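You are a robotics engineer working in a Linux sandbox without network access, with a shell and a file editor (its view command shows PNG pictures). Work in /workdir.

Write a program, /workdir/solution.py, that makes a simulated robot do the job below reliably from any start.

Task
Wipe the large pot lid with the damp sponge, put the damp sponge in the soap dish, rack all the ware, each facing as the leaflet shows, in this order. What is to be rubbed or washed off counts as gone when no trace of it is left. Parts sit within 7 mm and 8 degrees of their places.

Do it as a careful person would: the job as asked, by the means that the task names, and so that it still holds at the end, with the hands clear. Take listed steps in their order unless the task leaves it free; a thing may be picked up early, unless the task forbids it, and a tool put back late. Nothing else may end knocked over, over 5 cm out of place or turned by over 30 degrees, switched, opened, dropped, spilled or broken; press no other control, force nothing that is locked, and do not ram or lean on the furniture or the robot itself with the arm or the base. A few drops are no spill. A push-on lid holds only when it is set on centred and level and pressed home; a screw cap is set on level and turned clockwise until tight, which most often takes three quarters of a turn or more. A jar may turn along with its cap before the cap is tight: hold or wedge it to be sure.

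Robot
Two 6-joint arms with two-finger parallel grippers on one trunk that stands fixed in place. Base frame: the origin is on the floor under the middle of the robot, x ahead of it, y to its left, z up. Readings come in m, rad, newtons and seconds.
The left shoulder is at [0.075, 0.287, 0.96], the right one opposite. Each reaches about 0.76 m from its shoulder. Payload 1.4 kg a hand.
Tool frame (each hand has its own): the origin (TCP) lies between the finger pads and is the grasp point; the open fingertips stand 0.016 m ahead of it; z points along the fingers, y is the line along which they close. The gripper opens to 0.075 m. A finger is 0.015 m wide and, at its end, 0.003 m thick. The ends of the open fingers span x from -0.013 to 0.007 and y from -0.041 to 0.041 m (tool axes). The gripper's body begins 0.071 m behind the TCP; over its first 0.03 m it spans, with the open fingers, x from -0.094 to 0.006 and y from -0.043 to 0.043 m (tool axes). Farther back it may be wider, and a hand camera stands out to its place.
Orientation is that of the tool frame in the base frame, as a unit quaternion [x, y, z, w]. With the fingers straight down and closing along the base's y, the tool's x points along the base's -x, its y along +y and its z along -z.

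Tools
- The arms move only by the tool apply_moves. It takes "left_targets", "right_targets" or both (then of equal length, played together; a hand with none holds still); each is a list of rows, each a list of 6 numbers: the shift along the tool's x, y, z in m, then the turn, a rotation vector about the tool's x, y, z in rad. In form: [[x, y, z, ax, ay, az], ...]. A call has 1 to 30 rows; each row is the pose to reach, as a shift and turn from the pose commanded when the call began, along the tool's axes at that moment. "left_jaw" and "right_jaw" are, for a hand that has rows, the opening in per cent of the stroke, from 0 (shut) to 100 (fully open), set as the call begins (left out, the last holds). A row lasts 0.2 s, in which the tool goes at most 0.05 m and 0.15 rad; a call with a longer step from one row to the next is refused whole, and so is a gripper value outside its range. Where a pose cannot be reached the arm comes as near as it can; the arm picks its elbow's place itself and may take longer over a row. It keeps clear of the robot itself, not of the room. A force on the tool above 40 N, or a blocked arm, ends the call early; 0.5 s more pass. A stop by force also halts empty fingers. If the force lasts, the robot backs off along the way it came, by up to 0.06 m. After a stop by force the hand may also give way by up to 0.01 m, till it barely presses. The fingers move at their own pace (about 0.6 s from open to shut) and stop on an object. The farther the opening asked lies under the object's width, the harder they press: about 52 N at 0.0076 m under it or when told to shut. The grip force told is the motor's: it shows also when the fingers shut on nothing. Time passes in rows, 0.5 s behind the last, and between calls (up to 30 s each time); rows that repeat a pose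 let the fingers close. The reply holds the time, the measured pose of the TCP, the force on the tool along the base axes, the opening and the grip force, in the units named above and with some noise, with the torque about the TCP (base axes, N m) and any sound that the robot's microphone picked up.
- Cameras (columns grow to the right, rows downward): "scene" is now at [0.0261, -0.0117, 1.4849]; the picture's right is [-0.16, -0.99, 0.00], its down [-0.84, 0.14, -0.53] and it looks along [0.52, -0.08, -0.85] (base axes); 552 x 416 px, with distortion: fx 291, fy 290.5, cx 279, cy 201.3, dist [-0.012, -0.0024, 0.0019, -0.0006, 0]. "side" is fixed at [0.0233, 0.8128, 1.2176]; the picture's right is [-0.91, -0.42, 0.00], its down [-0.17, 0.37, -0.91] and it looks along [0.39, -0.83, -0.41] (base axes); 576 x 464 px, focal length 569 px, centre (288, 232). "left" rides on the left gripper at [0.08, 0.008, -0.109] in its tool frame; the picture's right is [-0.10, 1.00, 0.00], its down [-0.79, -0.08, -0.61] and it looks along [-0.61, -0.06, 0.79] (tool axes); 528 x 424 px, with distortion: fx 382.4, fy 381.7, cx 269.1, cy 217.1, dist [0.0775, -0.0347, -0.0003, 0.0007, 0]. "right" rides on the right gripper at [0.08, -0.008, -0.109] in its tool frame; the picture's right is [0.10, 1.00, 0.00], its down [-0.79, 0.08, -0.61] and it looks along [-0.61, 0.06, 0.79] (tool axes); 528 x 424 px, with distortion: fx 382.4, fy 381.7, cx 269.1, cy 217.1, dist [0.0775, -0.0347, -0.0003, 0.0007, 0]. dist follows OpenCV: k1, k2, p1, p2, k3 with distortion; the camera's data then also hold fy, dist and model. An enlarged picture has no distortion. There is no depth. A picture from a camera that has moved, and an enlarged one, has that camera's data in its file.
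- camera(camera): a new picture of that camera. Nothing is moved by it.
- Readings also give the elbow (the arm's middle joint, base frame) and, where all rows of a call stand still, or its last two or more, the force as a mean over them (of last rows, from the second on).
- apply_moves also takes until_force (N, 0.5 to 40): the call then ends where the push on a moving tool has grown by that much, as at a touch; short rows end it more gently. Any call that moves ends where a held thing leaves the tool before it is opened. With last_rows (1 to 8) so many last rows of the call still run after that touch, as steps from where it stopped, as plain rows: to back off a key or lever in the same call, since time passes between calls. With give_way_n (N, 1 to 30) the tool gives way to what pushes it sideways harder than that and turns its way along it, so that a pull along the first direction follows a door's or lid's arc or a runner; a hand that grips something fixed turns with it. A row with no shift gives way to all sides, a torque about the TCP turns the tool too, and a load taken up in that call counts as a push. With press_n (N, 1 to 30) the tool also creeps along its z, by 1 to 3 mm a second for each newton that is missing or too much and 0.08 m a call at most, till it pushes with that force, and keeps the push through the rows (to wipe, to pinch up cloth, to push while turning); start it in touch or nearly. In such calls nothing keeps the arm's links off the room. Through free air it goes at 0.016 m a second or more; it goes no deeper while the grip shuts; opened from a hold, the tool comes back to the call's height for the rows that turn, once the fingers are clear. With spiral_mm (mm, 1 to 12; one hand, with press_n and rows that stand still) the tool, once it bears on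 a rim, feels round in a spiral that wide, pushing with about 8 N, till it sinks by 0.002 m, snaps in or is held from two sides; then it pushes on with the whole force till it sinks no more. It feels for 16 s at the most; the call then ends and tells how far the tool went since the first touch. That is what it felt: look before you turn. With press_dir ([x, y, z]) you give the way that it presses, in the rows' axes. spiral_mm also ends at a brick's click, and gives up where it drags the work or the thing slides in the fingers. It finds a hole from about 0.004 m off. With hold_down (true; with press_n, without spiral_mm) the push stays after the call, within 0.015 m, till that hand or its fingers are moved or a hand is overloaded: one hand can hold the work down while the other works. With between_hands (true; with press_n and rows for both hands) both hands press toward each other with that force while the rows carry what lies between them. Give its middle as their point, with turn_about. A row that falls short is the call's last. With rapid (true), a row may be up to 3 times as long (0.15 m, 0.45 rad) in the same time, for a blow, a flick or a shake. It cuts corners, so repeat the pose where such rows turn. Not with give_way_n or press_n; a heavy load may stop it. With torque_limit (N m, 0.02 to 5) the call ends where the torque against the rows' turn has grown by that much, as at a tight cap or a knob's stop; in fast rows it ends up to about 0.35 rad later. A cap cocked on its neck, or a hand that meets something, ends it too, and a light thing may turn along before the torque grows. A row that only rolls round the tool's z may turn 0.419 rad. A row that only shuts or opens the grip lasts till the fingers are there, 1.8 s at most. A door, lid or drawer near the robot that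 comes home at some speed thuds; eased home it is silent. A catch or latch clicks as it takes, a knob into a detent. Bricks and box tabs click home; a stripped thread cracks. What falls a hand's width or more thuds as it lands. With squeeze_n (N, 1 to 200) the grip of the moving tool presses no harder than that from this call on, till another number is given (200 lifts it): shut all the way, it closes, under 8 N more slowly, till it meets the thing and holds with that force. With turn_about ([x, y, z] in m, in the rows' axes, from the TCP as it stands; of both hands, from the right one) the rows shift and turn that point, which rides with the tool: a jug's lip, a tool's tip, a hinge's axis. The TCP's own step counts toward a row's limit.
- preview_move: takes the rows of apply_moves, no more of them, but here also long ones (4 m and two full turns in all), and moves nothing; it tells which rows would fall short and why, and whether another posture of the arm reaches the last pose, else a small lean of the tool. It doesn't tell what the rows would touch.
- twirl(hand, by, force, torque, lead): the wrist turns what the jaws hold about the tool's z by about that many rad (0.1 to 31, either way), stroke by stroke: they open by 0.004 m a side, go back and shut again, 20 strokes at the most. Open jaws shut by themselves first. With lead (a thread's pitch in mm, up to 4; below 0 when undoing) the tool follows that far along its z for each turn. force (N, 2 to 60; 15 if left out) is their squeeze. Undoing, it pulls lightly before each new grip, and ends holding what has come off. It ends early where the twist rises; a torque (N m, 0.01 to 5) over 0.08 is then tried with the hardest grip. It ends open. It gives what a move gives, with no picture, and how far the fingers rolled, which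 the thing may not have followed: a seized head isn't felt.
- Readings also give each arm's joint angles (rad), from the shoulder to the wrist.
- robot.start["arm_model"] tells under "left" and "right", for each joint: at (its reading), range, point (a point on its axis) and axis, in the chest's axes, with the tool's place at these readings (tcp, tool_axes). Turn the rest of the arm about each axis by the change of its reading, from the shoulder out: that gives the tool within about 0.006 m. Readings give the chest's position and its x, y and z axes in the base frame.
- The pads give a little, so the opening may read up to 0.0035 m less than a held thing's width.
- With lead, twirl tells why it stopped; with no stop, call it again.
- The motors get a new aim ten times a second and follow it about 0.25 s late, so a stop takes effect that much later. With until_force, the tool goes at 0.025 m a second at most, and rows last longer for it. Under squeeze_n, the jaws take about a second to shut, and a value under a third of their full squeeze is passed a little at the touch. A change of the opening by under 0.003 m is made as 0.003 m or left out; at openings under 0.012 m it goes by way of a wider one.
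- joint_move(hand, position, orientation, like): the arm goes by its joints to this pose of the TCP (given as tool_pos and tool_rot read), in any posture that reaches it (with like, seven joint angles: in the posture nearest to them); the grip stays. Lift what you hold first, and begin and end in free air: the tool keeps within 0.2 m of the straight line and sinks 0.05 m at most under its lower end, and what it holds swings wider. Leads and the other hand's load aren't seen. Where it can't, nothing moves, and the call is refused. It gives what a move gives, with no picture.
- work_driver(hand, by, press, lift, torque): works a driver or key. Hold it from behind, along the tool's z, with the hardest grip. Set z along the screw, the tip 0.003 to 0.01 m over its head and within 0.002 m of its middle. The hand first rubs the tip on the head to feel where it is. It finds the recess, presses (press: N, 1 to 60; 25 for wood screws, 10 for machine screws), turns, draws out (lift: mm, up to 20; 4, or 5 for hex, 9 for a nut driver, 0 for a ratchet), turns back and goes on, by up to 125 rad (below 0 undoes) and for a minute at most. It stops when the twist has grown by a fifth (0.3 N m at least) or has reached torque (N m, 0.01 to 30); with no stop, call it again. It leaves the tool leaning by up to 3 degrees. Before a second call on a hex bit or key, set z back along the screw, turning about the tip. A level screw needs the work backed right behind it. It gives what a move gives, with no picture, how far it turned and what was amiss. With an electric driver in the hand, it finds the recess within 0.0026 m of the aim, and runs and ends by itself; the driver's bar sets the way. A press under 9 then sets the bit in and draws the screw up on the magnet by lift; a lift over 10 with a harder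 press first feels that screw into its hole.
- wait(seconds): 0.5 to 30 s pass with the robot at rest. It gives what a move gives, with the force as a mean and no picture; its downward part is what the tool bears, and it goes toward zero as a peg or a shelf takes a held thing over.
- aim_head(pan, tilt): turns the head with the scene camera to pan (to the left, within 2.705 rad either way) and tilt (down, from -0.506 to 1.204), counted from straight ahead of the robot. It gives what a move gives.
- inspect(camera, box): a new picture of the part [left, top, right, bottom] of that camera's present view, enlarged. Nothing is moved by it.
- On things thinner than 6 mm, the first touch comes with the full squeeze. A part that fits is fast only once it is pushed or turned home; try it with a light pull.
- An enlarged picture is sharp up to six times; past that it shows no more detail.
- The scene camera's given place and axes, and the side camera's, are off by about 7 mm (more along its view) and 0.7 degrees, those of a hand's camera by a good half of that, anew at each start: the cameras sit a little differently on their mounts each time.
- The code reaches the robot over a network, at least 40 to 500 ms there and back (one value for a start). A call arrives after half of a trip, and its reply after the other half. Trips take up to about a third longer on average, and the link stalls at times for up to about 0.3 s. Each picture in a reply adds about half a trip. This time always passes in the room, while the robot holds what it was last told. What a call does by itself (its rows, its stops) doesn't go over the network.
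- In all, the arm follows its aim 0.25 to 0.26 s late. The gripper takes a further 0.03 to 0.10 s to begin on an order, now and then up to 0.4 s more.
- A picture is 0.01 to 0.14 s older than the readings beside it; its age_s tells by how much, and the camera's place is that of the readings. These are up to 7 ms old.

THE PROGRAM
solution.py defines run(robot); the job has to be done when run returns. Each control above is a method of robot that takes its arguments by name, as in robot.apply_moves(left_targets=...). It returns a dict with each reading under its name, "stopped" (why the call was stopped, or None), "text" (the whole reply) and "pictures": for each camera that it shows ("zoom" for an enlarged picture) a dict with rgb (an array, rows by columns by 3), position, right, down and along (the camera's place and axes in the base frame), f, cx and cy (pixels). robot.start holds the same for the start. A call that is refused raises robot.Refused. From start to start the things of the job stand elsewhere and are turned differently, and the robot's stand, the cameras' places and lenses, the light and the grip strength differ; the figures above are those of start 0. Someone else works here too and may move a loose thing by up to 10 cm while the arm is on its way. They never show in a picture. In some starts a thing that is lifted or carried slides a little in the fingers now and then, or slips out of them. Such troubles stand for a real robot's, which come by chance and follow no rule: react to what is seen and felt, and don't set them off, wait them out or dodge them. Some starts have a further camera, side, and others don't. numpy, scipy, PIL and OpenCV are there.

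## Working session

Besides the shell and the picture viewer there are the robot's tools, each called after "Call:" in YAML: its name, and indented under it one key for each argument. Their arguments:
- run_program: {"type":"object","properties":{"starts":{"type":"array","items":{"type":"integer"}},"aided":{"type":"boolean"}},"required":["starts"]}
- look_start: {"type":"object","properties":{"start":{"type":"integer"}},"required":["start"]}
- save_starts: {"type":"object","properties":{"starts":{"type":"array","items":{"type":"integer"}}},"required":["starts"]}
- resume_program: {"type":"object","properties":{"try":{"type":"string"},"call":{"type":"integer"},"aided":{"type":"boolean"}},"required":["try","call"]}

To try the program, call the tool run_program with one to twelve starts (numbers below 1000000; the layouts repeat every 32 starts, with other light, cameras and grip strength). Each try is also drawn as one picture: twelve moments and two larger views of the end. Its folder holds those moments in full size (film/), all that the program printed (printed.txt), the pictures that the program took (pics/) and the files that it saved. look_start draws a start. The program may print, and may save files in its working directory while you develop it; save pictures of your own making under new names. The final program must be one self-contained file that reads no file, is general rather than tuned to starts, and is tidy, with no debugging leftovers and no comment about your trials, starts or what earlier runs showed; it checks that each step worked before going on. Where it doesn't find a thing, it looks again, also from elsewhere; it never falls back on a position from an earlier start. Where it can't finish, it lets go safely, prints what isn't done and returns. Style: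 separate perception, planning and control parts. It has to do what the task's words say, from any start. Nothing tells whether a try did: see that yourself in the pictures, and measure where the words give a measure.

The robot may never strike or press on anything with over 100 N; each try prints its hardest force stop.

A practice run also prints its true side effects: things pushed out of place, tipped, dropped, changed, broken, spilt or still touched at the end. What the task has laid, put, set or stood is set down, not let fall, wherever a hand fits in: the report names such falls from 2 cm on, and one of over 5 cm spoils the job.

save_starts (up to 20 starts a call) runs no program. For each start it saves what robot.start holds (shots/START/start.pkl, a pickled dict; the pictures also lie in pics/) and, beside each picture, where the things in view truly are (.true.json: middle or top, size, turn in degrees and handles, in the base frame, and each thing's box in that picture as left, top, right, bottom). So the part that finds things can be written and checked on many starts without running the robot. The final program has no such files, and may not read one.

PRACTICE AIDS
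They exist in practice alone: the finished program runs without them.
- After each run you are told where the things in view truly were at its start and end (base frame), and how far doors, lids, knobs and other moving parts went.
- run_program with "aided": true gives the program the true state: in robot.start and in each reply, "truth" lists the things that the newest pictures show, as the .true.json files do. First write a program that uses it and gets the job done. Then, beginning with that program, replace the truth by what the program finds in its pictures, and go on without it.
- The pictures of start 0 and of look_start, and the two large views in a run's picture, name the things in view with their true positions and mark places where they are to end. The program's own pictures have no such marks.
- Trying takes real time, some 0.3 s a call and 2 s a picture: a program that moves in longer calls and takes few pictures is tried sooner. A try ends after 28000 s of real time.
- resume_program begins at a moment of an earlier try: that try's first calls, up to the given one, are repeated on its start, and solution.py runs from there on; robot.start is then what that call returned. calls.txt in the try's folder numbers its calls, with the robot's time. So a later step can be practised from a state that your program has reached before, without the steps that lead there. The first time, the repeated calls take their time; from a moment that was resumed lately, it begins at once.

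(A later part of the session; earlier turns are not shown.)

Call:
run_program:
  starts: [48,53,44,34,36,39,41,51]

```text
start 48: the program ran to its end; ended at 1556 s after 1182 calls; force stops 0; side effects: none; picture: runs/040_start48/film.png
truly, at the start (base frame, m): 
truly, at the end (base frame, m): damp sponge middle [0.44, -0.061, 0.76]; large pot lid middle [0.758, 0.023, 0.841], turned 84.0 degrees; soap dish top [0.441, -0.066, 0.744], turned -91.0 degrees; dish drainer middle [0.669, -0.101, 0.773], turned -87.0 degrees; small pot lid middle [0.699, 0.021, 0.827], turned 87.0 degrees; steel snack plate middle [0.646, 0.019, 0.827], turned 97.0 degrees; steel snack plate middle [0.735, -0.429, 0.747], turned -98.0 degrees; steel snack plate middle [0.696, -0.631, 0.747], turned 142.0 degrees; steel tea tumbler middle [0.675, -0.198, 0.799], turned -109.0 degrees; steel tea tumbler middle [0.678, -0.275, 0.799], turned 94.0 degrees; steel tea tumbler middle [0.67, -0.122, 0.799], turned 60.0 degrees; steel chutney bowl middle [0.584, -0.276, 0.774], turned 103.0 degrees; steel chutney bowl middle [0.579, -0.206, 0.774], turned 114.0 degrees; steel chutney bowl middle [0.578, -0.127, 0.774], turned 70.0 degrees; cutlery cup middle [0.766, -0.196, 0.801], turned -162.0 degrees
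Trouble: dropped.
Trouble: the large lid does not go into its place.
Trouble: dropped.
Trouble: dropped.
Trouble: dropped.
oves(site, thing):
                ~~~~~~~~~~~~~~^^^^^^^^^^^^^
  File "solution.py", line 1517, in righting_moves
    direct = best_of([direct, direct_move(site, stray, seat)])
                              ~~~~~~~~~~~^^^^^^^^^^^^^^^^^^^
  File "solution.py", line 1484, in direct_move
    return prospects(site, thing, thing.at[None], seat)[0]
           ~~~~~~~~~^^^^^^^^^^^^^^^^^^^^^^^^^^^^^^^^^^^
  File "solution.py", line 1469, in prospects
    handling, spins = RIGHTING[thing.kind], spins[np.abs((places[0] @ spins)[:, 2, 1]) < 0.2]
                      ~~~~~~~~^^^^^^^^^^^^
KeyError: plate

undone: ['racking a plate', 'racking a plate']

start 53: the program ran to its end; ended at 535 s after 338 calls; force stops 0; side effects: none; picture: runs/040_start53/film.png
truly, at the start (base frame, m): 
truly, at the end (base frame, m): 
Trouble: dropped.
Trouble: dropped.
oves(site, thing):
                ~~~~~~~~~~~~~~^^^^^^^^^^^^^
  File "solution.py", line 1517, in righting_moves
    direct = best_of([direct, direct_move(site, stray, seat)])
                              ~~~~~~~~~~~^^^^^^^^^^^^^^^^^^^
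  File "solution.py", line 1484, in direct_move
    return prospects(site, thing, thing.at[None], seat)[0]
           ~~~~~~~~~^^^^^^^^^^^^^^^^^^^^^^^^^^^^^^^^^^^
  File "solution.py", line 1469, in prospects
    handling, spins = RIGHTING[thing.kind], spins[np.abs((places[0] @ spins)[:, 2, 1]) < 0.2]
                      ~~~~~~~~^^^^^^^^^^^^
KeyError: plate

undone: ['racking a plate', 'racking a plate', 'racking a tumbler', 'racking a tumbler', 'racking a tumbler', 'racking a bowl', 'racking a bowl', 'racking a bowl', 'racking a cutlery cup']

start 44: the program ran to its end; ended at 179 s after 154 calls; force stops 0; side effects: drainer sponge was dropped, not set down; picture: runs/040_start44/film.png
truly, at the start (base frame, m): 
truly, at the end (base frame, m): 
Trouble: dropped.
Trouble: a thing cannot be brought to its place.
Trouble: a thing cannot be brought to its place.
Trouble: a thing cannot be brought to its place.
undone: ['putting the sponge in the soap dish', 'racking a large lid', 'racking a small lid', 'racking a plate', 'racking a plate', 'racking a plate', 'racking a tumbler', 'racking a tumbler', 'racking a tumbler', 'racking a bowl', 'racking a bowl', 'racking a bowl', 'racking a cutlery cup']

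start 34: the program ran to its end; ended at 1605 s after 997 calls; force stops 0; side effects: none; picture: runs/040_start34/film.png
truly, at the start (base frame, m): 
truly, at the end (base frame, m): damp sponge middle [0.416, 0.044, 0.76]; large pot lid middle [0.712, 0.133, 0.84], turned 101.0 degrees; soap dish top [0.415, 0.033, 0.744], turned -88.0 degrees; dish drainer middle [0.622, 0.01, 0.773], turned -88.0 degrees; small pot lid middle [0.652, 0.131, 0.826], turned 83.0 degrees; steel snack plate middle [0.6, 0.129, 0.828], turned 122.0 degrees; steel snack plate middle [0.688, -0.352, 0.747], turned -81.0 degrees; steel snack plate middle [0.654, -0.529, 0.747], turned 1.0 degrees; steel tea tumbler middle [0.629, -0.167, 0.799], turned -52.0 degrees; steel tea tumbler middle [0.621, -0.01, 0.799], turned 138.0 degrees; steel tea tumbler middle [0.628, -0.088, 0.799], turned -1.0 degrees; steel chutney bowl middle [0.536, -0.092, 0.774], turned -133.0 degrees; steel chutney bowl middle [0.536, -0.172, 0.774], turned 176.0 degrees; steel chutney bowl middle [0.532, -0.016, 0.774], turned -164.0 degrees; cutlery cup middle [0.751, -0.248, 0.768], turned 100.0 degrees
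Trouble: dropped.
Trouble: the tumbler is not where it was.
Trouble: the right arm was stopped on its way.
Trouble: the tumbler is not in the fingers.
Trouble: dropped.
Trouble: the bowl is not where it was.
Trouble: dropped.
Trouble: dropped.
oves(site, thing):
                ~~~~~~~~~~~~~~^^^^^^^^^^^^^
  File "solution.py", line 1517, in righting_moves
    direct = best_of([direct, direct_move(site, stray, seat)])
                              ~~~~~~~~~~~^^^^^^^^^^^^^^^^^^^
  File "solution.py", line 1484, in direct_move
    return prospects(site, thing, thing.at[None], seat)[0]
           ~~~~~~~~~^^^^^^^^^^^^^^^^^^^^^^^^^^^^^^^^^^^
  File "solution.py", line 1469, in prospects
    handling, spins = RIGHTING[thing.kind], spins[np.abs((places[0] @ spins)[:, 2, 1]) < 0.2]
                      ~~~~~~~~^^^^^^^^^^^^
KeyError: plate

undone: ['racking a plate', 'racking a plate', 'racking a cutlery cup']

start 36: the program ran to its end; ended at 3517 s after 2309 calls; force stops 0; side effects: none; picture: runs/040_start36/film.png
truly, at the start (base frame, m): 
truly, at the end (base frame, m): damp sponge middle [0.325, -0.091, 0.76]; large pot lid middle [0.663, -0.036, 0.841], turned 87.0 degrees; soap dish top [0.324, -0.097, 0.744], turned -88.0 degrees; dish drainer middle [0.568, -0.155, 0.773], turned -91.0 degrees; small pot lid middle [0.528, -0.032, 0.822], turned 38.0 degrees; steel snack plate middle [0.461, 0.283, 0.747], turned -22.0 degrees; steel snack plate middle [0.55, 0.161, 0.747], turned -154.0 degrees; steel snack plate middle [0.368, 0.148, 0.747], turned 113.0 degrees; steel tea tumbler middle [0.361, -0.229, 0.783], turned 111.0 degrees; steel tea tumbler middle [-0.057, -0.366, 0.027], turned -95.0 degrees; steel tea tumbler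 middle [0.327, -0.433, 0.783], turned 96.0 degrees; steel chutney bowl middle [0.473, -0.33, 0.774], turned -162.0 degrees; steel chutney bowl middle [0.478, -0.177, 0.774], turned -178.0 degrees; steel chutney bowl middle [0.475, -0.252, 0.774], turned -24.0 degrees; cutlery cup middle [0.659, -0.255, 0.801], turned -167.0 degrees
Trouble: dropped.
Trouble: dropped.
Trouble: dropped.
Trouble: dropped.
Trouble: the tumbler is not where it was.
Trouble: the tumbler is not where it was.
Trouble: the tumbler is not where it was.
Trouble: the tumbler is not where it was.
Trouble: the tumbler is not where it was.
Trouble: the tumbler is not where it was.
Trouble: the tumbler is not where it was.
Trouble: the tumbler is not where it was.
Trouble: the tumbler is not where it was.
More trouble: the right arm was stopped on its way.
Trouble: the tumbler is not where it was.
Trouble: the tumbler is not where it was.
Trouble: the tumbler is not where it was.
Trouble: the plate does not go into its place.
Trouble: the fingers do not get round the small lid.
Trouble: the fingers do not get round the small lid.
Trouble: the fingers do not get round the small lid.
Trouble: the fingers do not get round the small lid.
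Trouble: the fingers do not get round the small lid.
Trouble: the fingers do not get round the small lid.
Trouble: the plate does not go into its place.
Trouble: the plate does not go into its place.
Trouble: the plate does not go into its place.
Trouble: the plate does not go into its place.
Trouble: the left arm was stopped on its way.
Trouble: the plate does not go into its place.
Trouble: the plate does not go into its place.
Trouble: the plate does not go into its place.
Trouble: the plate does not go into its place.
Trouble: the plate does not go into its place.
Trouble: the fingers do not get round the plate.
Trouble: the plate does not go into its place.
undone: ['racking a small lid', 'racking a plate', 'racking a plate', 'racking a plate', 'racking a tumbler', 'racking a tumbler', 'racking a tumbler']

start 39: the program ran to its end; ended at 493 s after 261 calls; force stops 0; side effects: none; picture: runs/040_start39/film.png
truly, at the start (base frame, m): 
truly, at the end (base frame, m): 
Trouble: the right camera does not make out the drainer.
Trouble: the right camera does not make out the drainer.
Trouble: the right camera does not make out the drainer.
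undone: ['putting the sponge in the soap dish', 'racking a large lid', 'racking a small lid', 'racking a plate', 'racking a plate', 'racking a plate', 'racking a tumbler', 'racking a tumbler', 'racking a tumbler', 'racking a bowl', 'racking a bowl', 'racking a bowl', 'racking a cutlery cup']

start 41: the program ran to its end; ended at 528 s after 383 calls; force stops 0; side effects: none; picture: runs/040_start41/film.png
truly, at the start (base frame, m): 
truly, at the end (base frame, m): 
Trouble: dropped.
Trouble: dropped.
oves(site, thing):
                ~~~~~~~~~~~~~~^^^^^^^^^^^^^
  File "solution.py", line 1517, in righting_moves
    direct = best_of([direct, direct_move(site, stray, seat)])
                              ~~~~~~~~~~~^^^^^^^^^^^^^^^^^^^
  File "solution.py", line 1484, in direct_move
    return prospects(site, thing, thing.at[None], seat)[0]
           ~~~~~~~~~^^^^^^^^^^^^^^^^^^^^^^^^^^^^^^^^^^^
  File "solution.py", line 1469, in prospects
    handling, spins = RIGHTING[thing.kind], spins[np.abs((places[0] @ spins)[:, 2, 1]) < 0.2]
                      ~~~~~~~~^^^^^^^^^^^^
KeyError: plate

undone: ['racking a plate', 'racking a plate', 'racking a tumbler', 'racking a tumbler', 'racking a tumbler', 'racking a bowl', 'racking a bowl', 'racking a bowl', 'racking a cutlery cup']

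start 51: the program ran to its end; ended at 429 s after 271 calls; force stops 0; side effects: none; picture: runs/040_start51/film.png
truly, at the start (base frame, m): 
truly, at the end (base frame, m): 
Trouble: dropped.
oves(site, thing):
                ~~~~~~~~~~~~~~^^^^^^^^^^^^^
  File "solution.py", line 1517, in righting_moves
    direct = best_of([direct, direct_move(site, stray, seat)])
                              ~~~~~~~~~~~^^^^^^^^^^^^^^^^^^^
  File "solution.py", line 1484, in direct_move
    return prospects(site, thing, thing.at[None], seat)[0]
           ~~~~~~~~~^^^^^^^^^^^^^^^^^^^^^^^^^^^^^^^^^^^
  File "solution.py", line 1469, in prospects
    handling, spins = RIGHTING[thing.kind], spins[np.abs((places[0] @ spins)[:, 2, 1]) < 0.2]
                      ~~~~~~~~^^^^^^^^^^^^
KeyError: plate

undone: ['racking a plate', 'racking a plate', 'racking a tumbler', 'racking a tumbler', 'racking a tumbler', 'racking a bowl', 'racking a bowl', 'racking a bowl', 'racking a cutlery cup']
```

```bash
cd /workdir && wc -l src/*.py && cat build.sh && ls dev | head -100
```

```text
   153 src/00_geometry.py
   244 src/10_models.py
   328 src/20_camera.py
   234 src/30_things.py
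   128 src/40_kinematics.py
   141 src/50_planning.py
   149 src/60_grasps.py
   312 src/65_strategy.py
   121 src/70_control.py
   168 src/80_workplace.py
   195 src/85_steps.py
   210 src/90_job.py
  2383 total
#!/bin/bash
# build.sh [experiment.py] : joins src/*.py into solution.py; with an experiment the TRACE lines stay in
cd /workdir; cat src/*.py | grep -v '^ *TRACE(' > dev/sol.py; cp dev/sol.py solution.py
if [ -n "$1" ]; then cat src/*.py dev/debug.py "$1" > solution.py; fi
python3 -m py_compile solution.py
__pycache__
a.txt
b.txt
d0.txt
d1.txt
debug.py
drops.py
dry.py
e1.py
e10.py
e11.py
e2.py
e3.py
e4.py
e5.py
e6.py
e7.py
e8.py
e9.py
edit.py
fronts.pkl
full.py
ins.py
kin.py
layouts.pkl
mk_mos.py
mkposes.py
mkposes2.py
occ.npy
off.py
p1.py
p2.py
p3.py
p4.py
p5.py
par.py
pinch.py
plan0.py
poses.pkl
poses2.pkl
prof.out
rack.py
rackm.py
rackonly.py
racks.pkl
sm.sh
sol.py
sol_dry.py
src_039
src_ctx5
src_ctx6
src_ctx7
surv.py
t1.py
t10.py
t11.py
t12.py
t13.py
t14.py
t15.py
t16.py
t17.py
t18.py
t19.py
t2.py
t20.py
t21.py
t22.py
t23.py
t24.py
t25.py
t26.py
t27.py
t28.py
t29.py
t3.py
t30.py
t31.py
t32.py
t33.py
t34.py
t35.py
t36.py
t37.py
t38.py
t39.py
t4.py
t40.py
t41.py
t42.py
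t5.py
t6.py
t7.py
t8.py
t9.py
u.py
vis.py
zooms.pkl
```

```bash
cd /workdir && cat src/80_workplace.py src/90_job.py
```

```text
# ======================================================================================
# Control: moving among the things, and keeping track of them
# ======================================================================================

TABLE_HEIGHT = 0.742
PARKED = {"left": tool_pose((0.2, 0.55, 0.24), 1.0), "right": tool_pose((0.17, -0.58, 0.24), -1.1)}


class Workplace:
    """Keeps the site up to date and brings the arms to poses in it."""

    def __init__(self, robot):
        base = shift(0.0, 0.0, -TABLE_HEIGHT)
        self.robot, self.scene, self.lost = robot, None, []
        self.orderly = None  # the last view from above in which nothing was missing or astray
        self.arms = {hand: Arm(robot, hand, base) for hand in HANDS}
        self.site = Site(base, {hand: arm.calibration for hand, arm in self.arms.items()})

    # ----- moves

    def planner(self, hand):
        """A planner that also knows the other arm as it stands, and what that holds."""
        other = self.arms[HANDS[1 - HANDS.index(hand)]]
        planner = self.site.planner(hand, [arm.held for arm in self.arms.values()],
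                                    [Thing(other.held.kind, other.at @ other.in_hand)] if other.held else [])
        planner.solids += arm_solids(other.calibration, other.q, other.opening)
        return planner

    def go(self, hand, T, jaw=None):
        """Travel to a tool pose, clear of everything."""
        arm, planner = self.arms[hand], self.planner(hand)
        body = hand_points(arm.opening if arm.held else max(arm.opening, jaw or 0.0))
        if arm.held:
            body = np.vstack([body] + [carried(arm.in_hand, solid.hull()) for solid in arm.held.kind.solids])
        arm.anchor()
        if planner.ease(T) < -0.1 or planner.room(T, body) < -0.004:
            raise Trouble(f"the {hand} hand cannot get there")
        arm.travel(planner.route(arm.aim, arm.calibration.joints(T)[0], body), jaw)

    def park(self, *hands):
        for hand in hands or sorted(HANDS, key=lambda hand: -self.arms[hand].at[2, 3]):
            if not self.arms[hand].held and norm(gap(self.arms[hand].at, PARKED[hand])[:3]) > 0.05:
                self.go(hand, PARKED[hand])

    # ----- the scene camera

    def enlarged(self, box):
        view = View(self.robot.inspect(camera="scene", box=box)["pictures"]["zoom"])
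        view.at = self.scene.at @ inverse(self.scene.told) @ view.told
        return view

    def overhead(self, area):
        """A sharp view of an area, joined from enlarged pictures of the scene camera."""
        return overhead_view([self.enlarged(box) for box in zoom_boxes(self.scene, area, 4)], area)

    def around(self, point):
        """An enlarged picture of the scene camera about a point, with the arms masked out."""
        view = self.enlarged(zoom_boxes(self.scene, point + circle(0.07), 4)[0])
        for arm in self.arms.values():
            view.hide([solid.hull() for solid in arm_solids(arm.calibration, arm.q, arm.opening)])
        return view

    def find_drainer(self):
        """Fix the world frame on the drainer."""
        self.scene = View(self.robot.camera(camera="scene")["pictures"]["scene"])
        site, found = self.site, locate_drainer(self.scene)
        if found is None:
            raise Trouble("the drainer is not in sight")
        level = shift(0.0, 0.0, -found[2, 3])
        self.scene.at = level @ self.scene.told
        view = self.overhead(carried(level @ found, corners((-0.16, 0.16), (-0.24, 0.24), (0.0, 0.07))))
        upright = shift(*found[:2, 3], 0.0) @ spin(Z, heading(found))
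        fit = fit_pose([view], drainer_edges, inverse(level @ found) @ view.at, inverse(upright) @ view.at,
                       (0.02, 0.015), (6, 4, 3, 2, 2, 2), True)
        found = inverse(level) @ view.at @ inverse(fit.at)
        site.drainer, site.base = shift(*found[:2, 3], 0.0) @ spin(Z, heading(found)), shift(0.0, 0.0, -found[2, 3])
        self.scene.at = site.drainer @ inverse(found) @ self.scene.told
        site.middle, site.front, site.seats = site.drainer[:3, 3], table_front(self.scene, site.drainer), seats_in(site.drainer)
        for arm in self.arms.values():
            arm.calibration.base = site.base

    def search(self, view):
        """Add the missing things that a picture shows; the large lid's x is turned to its stain."""
        site, view = self.site, view.without(self.site.racked_parts(), 1)
        for thing in find_things(view, site.drainer, site.things):
            site.things.append(thing)
            if thing.kind is LARGE_LID:
                stain = find_stain(view, thing)
                thing.at, site.stain_seen = thing.at @ spin(Z, stain or 0.0), stain is not None

    def look_around(self):
        """Search the table from above with the hands' cameras until nothing is missing."""
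        for hand in HANDS:
            for x, y in ((0.05, 0.42), (-0.2, 0.45), (-0.24, 0.15)):
                planner = self.planner(hand)
                tools = viewpoints(planner, [self.site.middle + [x, -SIDE[hand] * y, 0.0]], 0.045)
                if len(tools) and missing_from(self.site.things):
                    self.go(hand, loftiest(planner, tools), STROKE)
                    view = self.arms[hand].look()
                    self.search(view)
                    TRACE("survey", view, True)
            self.park(hand)

    def search_strays(self, view, expected):
        """Look, where the table has changed, for fallen things: those that are missing, or were found far from where they were expected."""
        site, changed = self.site, changes(view, self.orderly)
        spots = site.middle + corners(np.arange(-0.38, 0.26, 0.025), np.arange(-0.66, 0.66, 0.025), (0.0,))
        moved = [thing for thing in site.things if not thing.seat and not any(
            old.kind is thing.kind and not old.astray and norm((old.at - thing.at) @ [0.0, 0.0, 0.1, 1.0]) < 0.012 for old in expected)]
        for kind, found in [(thing.kind, thing) for thing in moved] + [(kind, None) for kind in missing_from(site.things)]:
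            others = [thing for thing in site.things if thing is not found]
            relief = Relief([carried(site.drainer, part) for part in DRAINER_WHITE + DRAINER_DARK]
                            + [solid.hull() for thing in others for solid in thing.solids])
            bare = view.without([part for thing in others if thing.kind in (kind, *CUPS) for part in thing.parts], 3)
            score, at = find_stray(bare, kind, changed, relief, spots)
            TRACE("stray", bare, kind, changed, score, at, found)
            if score > (edge_scores([bare], thing_edges(kind), found.at)[0] + 0.05 if found else 0.45):
                site.things = others + [Thing(kind, at, astray=at[2, 2] < 0.997 or at[2, 3] > 0.004)]

    def survey(self, just_racked=None):
        """Find anew the drainer and all that is not in it, and see whether the thing just racked is in its seat."""
        self.park()
        site, expected = self.site, self.site.things
        view = self.overhead(site.middle + corners((-0.42, 0.26), (-0.7, 0.7), (0.0, 0.09)))
        site.move_drainer(sight_drainer_from_above(view.without(site.racked_parts()), site.drainer))
        doubtful = just_racked if just_racked and not is_seated(view, just_racked.seat) else None
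        site.things = [thing for thing in site.things if thing.seat and thing is not doubtful]
        self.search(view)
        for seat in site.open_seats():
            if seat.kind in missing_from(site.things) and self.orderly and is_seated(view, seat, 0.55):
                site.things.append(Thing(seat.kind, seat.rest, seat))
        if self.orderly:
            self.search_strays(view.without(site.racked_parts(), 1), expected)
        TRACE("survey", view, not doubtful)
        if not self.orderly or not missing_from([thing for thing in site.things if not thing.astray]):
            self.orderly = view
        if all(arm.calibration.mount_fit for arm in self.arms.values()):
            if missing_from(site.things) not in ([], self.lost):
                self.look_around()
            if doubtful and doubtful.kind in missing_from(site.things):
                site.things.append(replace(doubtful, askew=True))
            self.lost = missing_from(site.things)

    # ----- the hands' cameras

    def sight(self, hand, view, search):
        """Improve an arm's calibration by a picture that shows the drainer."""
        arm, expected = self.arms[hand], inverse(self.site.drainer) @ view.at
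        fit = sight_drainer(view, expected, search and len(arm.calibration.sightings) < 2) or search and sight_drainer(view, expected, True)
        if fit:
            arm.calibration.add(arm.q, fit, self.site.drainer)
        return fit

    def calibrate(self, hand):
        arm, views, visited = self.arms[hand], [], []
        while len(arm.calibration.sightings) < 7 or not arm.calibration.mount_fit:
            if len(views) > 16:
                raise Trouble(f"the {hand} camera does not make out the drainer")
            self.go(hand, looking_pose(self.planner(hand), self.site.drainer, visited), STROKE)
            visited.append(arm.q)
            views.append(arm.look())
            self.sight(hand, views[-1], True)
            if len(views) > 3 and not arm.calibration.mount_fit:
                arm.calibration.mount_fit = sight_fingers(views, arm.opening, arm.calibration.nominal_mount)
                arm.calibration.solve()
        self.park(hand)


# ======================================================================================
# The job
# ======================================================================================

class Wiping:
    """One hand holds the large lid by its knob and turns it, the other rubs it with the sponge."""

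    def __init__(self, handler, plan):
        self.handler, self.plan, self.swing = handler, plan, 0.0
        self.wiper, self.holder = handler.arms[plan.wiper], handler.arms[plan.holder]
        self.lid, self.sponge = handler.site.the(LARGE_LID), handler.site.the(SPONGE)
        plan.at = shift(*self.lid.at[:2, 3], 0.0) @ spin(Z, heading(plan.at))

    def knob_move(self):
        grasp = spin(Z, heading(self.plan.at) + self.swing - heading(self.lid.at)) @ self.plan.knob_grasp
        return Move(0.0, self.plan.holder, self.lid, grasp, grasp)

    def take_up(self):
        """Take the sponge, by way of a rest on the lid if it cannot be taken in the right hold where it lies; then the knob."""
        handler, site, plan = self.handler, self.handler.site, self.plan
        move = grip_for_wiping(site, self.sponge, plan)
        if move is None or move.merit < GOOD:
            handler.carry(*plan_moves(site, [self.sponge], seat_on_dome(self.lid, heading(plan.at)))[:1])
            handler.park(plan.holder)
            move = grip_for_wiping(site, self.sponge, plan)
        if move is None:
            raise Trouble("the sponge is not yet where the wiping hand can take it")
        handler.take(move)
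        self.wiper.in_hand = inverse(plan.hold)
        handler.go(plan.wiper, plan.aside(0.12))
        handler.grasp(self.knob_move())

    def swing_to(self, angle):
        self.holder.follow(self.plan.on_knob(np.linspace(self.swing, angle, 5)[1:]), 0.1)
        self.holder.settle(0.002)
        self.swing = angle

    def turn_lid(self, facing):
        """Turn the lid, stroke by stroke, until this angle of it faces the wiping hand."""
        left = np.angle(np.exp(1j * (heading(self.plan.at) - facing - heading(self.lid.at))))
        while abs(left) > 0.04:
            stroke = np.clip(self.swing + left, -WIPE_SWING, WIPE_SWING) - self.swing
            if abs(stroke) > 0.04:
                self.swing_to(self.swing + stroke)
                left, self.lid.at = left - stroke, self.plan.at @ spin(Z, heading(self.lid.at) + stroke - heading(self.plan.at))
            else:
                self.holder.grip(BY_KNOB.release)
                self.holder.held = None
                self.swing_to(-self.swing)
                self.handler.look_closely(self.plan.holder, self.lid, 0.02)
                self.holder.follow([self.lid.at @ self.knob_move().grasp])
                if not self.handler.shut_on(self.knob_move()):
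                    raise Trouble("the knob is not in the fingers")
        self.handler.check_grip(self.plan.holder)

    def rub(self, depth):
        plan = self.plan
        self.wiper.follow([plan.stroke(0.0, 0.025), plan.stroke(0.0, 0.004)], 0.15)
        there_and_back = WIPE_ARC * np.array([0.0] + 2 * [0.5, 1.0, 0.5, 0.0, -0.5, -1.0, -0.5, 0.0])
        rubbed = self.wiper.follow(plan.stroke(there_and_back, -depth), 0.11)
        TRACE("rubbed", self.wiper, self.sponge)
        self.wiper.follow([plan.stroke(0.0, 0.025)], 0.15)
        self.handler.check_grip(plan.wiper)
        if not rubbed:
            raise Trouble("the sponge was stopped on the lid")

    def clean(self):
        """Rub along the stain and beyond its ends; while any of it shows, all round the lid."""
        along, around = [(degrees(-45, 45, 45), 0.008), (degrees(-66, 66, 44), 0.011)], [(degrees(-160, 160, 40), 0.011)]
        for rounds in [along] * self.handler.site.stain_seen + [around]:
            for facings, depth in rounds:
                now = np.angle(np.exp(1j * (heading(self.plan.at) - heading(self.lid.at))))
                for facing in facings if now < 0 else facings[::-1]:
                    self.turn_lid(facing)
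                    self.rub(depth)
                self.wiper.follow([self.plan.aside(0.08)], 0.15)
                TRACE("seen", is_clean(self.holder.look(), self.lid))
            if is_clean(self.holder.look(), self.lid):
                return
        raise Trouble("the stain does not come off")

    def finish(self):
        self.handler.let_go(self.plan.holder, self.holder.at @ shift(0.0, 0.0, -0.06))
        self.handler.park(self.plan.holder)


class Job(Handler):
    def __init__(self, robot):
        super().__init__(robot)
        self.wiped = False

    def recover(self):
        """Empty the hands, get them clear and look again."""
        for _ in range(3):
            try:
                self.free_hands()
                return self.site.drainer is None or self.survey()
            except (Trouble, self.robot.Refused) as trouble:
                print(f"More trouble: {trouble}.")
                TRACE("trouble", trouble)
        raise Trouble("the hands do not get clear")

    def attempt(self, step, tries):
        """Do a step; after trouble, recover and start it anew."""
        for _ in range(tries):
            try:
                step()
                return True
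            except (Trouble, self.robot.Refused) as trouble:
                print(f"Trouble: {trouble}.")
                TRACE("trouble", trouble)
                self.recover()
        return False

    def get_ready(self):
        self.park()
        self.find_drainer()
        self.survey()
        for hand in HANDS:
            self.calibrate(hand)
        if missing_from(self.site.things):
            self.survey()

    def wipe_lid(self):
        site = self.site
        if site.the(LARGE_LID).astray:
            self.carry(*righting_moves(site, site.the(LARGE_LID)))
            self.survey()
        lid, sponge, plan = site.the(LARGE_LID), site.the(SPONGE), plan_wipe(site)
        TRACE("wipe", plan)
        if covers(plan.at, sponge):
            self.carry(move_aside(site, sponge, plan))
        if norm(gap(plan.at, lid.at)[:2]) > 0.001:
            self.carry(direct_move(site, lid, seat_on_table(LARGE_LID, plan.at)))
            self.survey()
            if norm(gap(plan.at, site.the(LARGE_LID).at)[:2]) > 0.015:
                raise Trouble("the large lid is not where it was put")
        wiping = Wiping(self, plan)
        wiping.take_up()
        wiping.clean()
        self.wiped = True
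        wiping.finish()
        seat = seat_in_dish(site.the(DISH))
        if ways_to_seat(self.planner(plan.wiper), seat, plan.hold[None])[0][0] < GOOD:
            seat = seat_on_dome(wiping.lid, heading(plan.at))
        self.put(plan.wiper, seat)
        if seat.host.kind is DISH:
            self.survey()

    def sponge_is_in_dish(self):
        return any(lies_in(sponge, dish) for sponge in self.site.loose(SPONGE) for dish in self.site.loose(DISH))

    def put_sponge_away(self):
        for _ in range(3):
            if self.sponge_is_in_dish():
                return
            self.carry(*plan_moves(self.site, [self.site.the(SPONGE)], seat_in_dish(self.site.the(DISH)))[:1])
            self.survey()
        raise Trouble("the sponge is not in the soap dish")

    def draw_drainer_near(self):
        """Where the far seats are at the edge of the arms' reach, hook the drainer's front wire and slide it a little nearer."""
        pull = plan_pull(self.site)
        TRACE("pull", pull)
        if pull:
            hand, way = way_to_pull(self.site, pull)
            arm = self.arms[hand]
            self.go(hand, way[0], 0.0)
            arm.settle()
            if arm.feel(way[1]) > 0.008:
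                raise Trouble("the fingers do not get behind the drainer's wire")
            arm.drag(way[2])
            TRACE("drawn", arm)
            arm.follow([nudged(arm.at, np.r_[0.006 * self.site.drainer[:3, 0], 0, 0, 0])], 0.03)
            arm.follow([arm.at @ shift(0.0, 0.0, -0.06)], 0.04)
            self.survey()

    def rack_one(self, move):
        self.carry(move)
        self.survey(move.thing if move.seat.racked else None)

    def rack_ware(self):
        for _ in range(4):
            self.attempt(self.draw_drainer_near, 1)
        tries = {kind: 4 + 3 * kind.count for kind in KINDS}
        while moves := next_moves(self.site, [seat for seat in self.site.open_seats() if tries[seat.kind]]):
            tries[moves[0].thing.kind] -= 1
            self.attempt(lambda: self.rack_one(moves[0]), 1)
            TRACE("checkpoint", moves[0])

    def left_undone(self):
        site = self.site
        return (["wiping the large lid"] * (not self.wiped) + ["putting the sponge in the soap dish"] * (not self.sponge_is_in_dish())
                + [f"racking a {seat.kind.name}" for seat in site.open_seats()] + ["racking the ware"] * (not site.seats)
                + [f"seating a {thing.kind.name} properly" for thing in site.things if thing.askew])

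    def do(self):
        if (self.attempt(self.get_ready, 3) and self.attempt(lambda: self.wiped or self.wipe_lid(), 5)
                and self.attempt(self.put_sponge_away, 4)):
            self.rack_ware()


def run(robot):
    job = Job(robot)
    try:
        job.do()
    except Trouble as trouble:
        print(f"Giving up: {trouble}.")
    undone = job.left_undone()
    print(f"Not done: {'; '.join(undone)}." if undone else "The job is done.")
```

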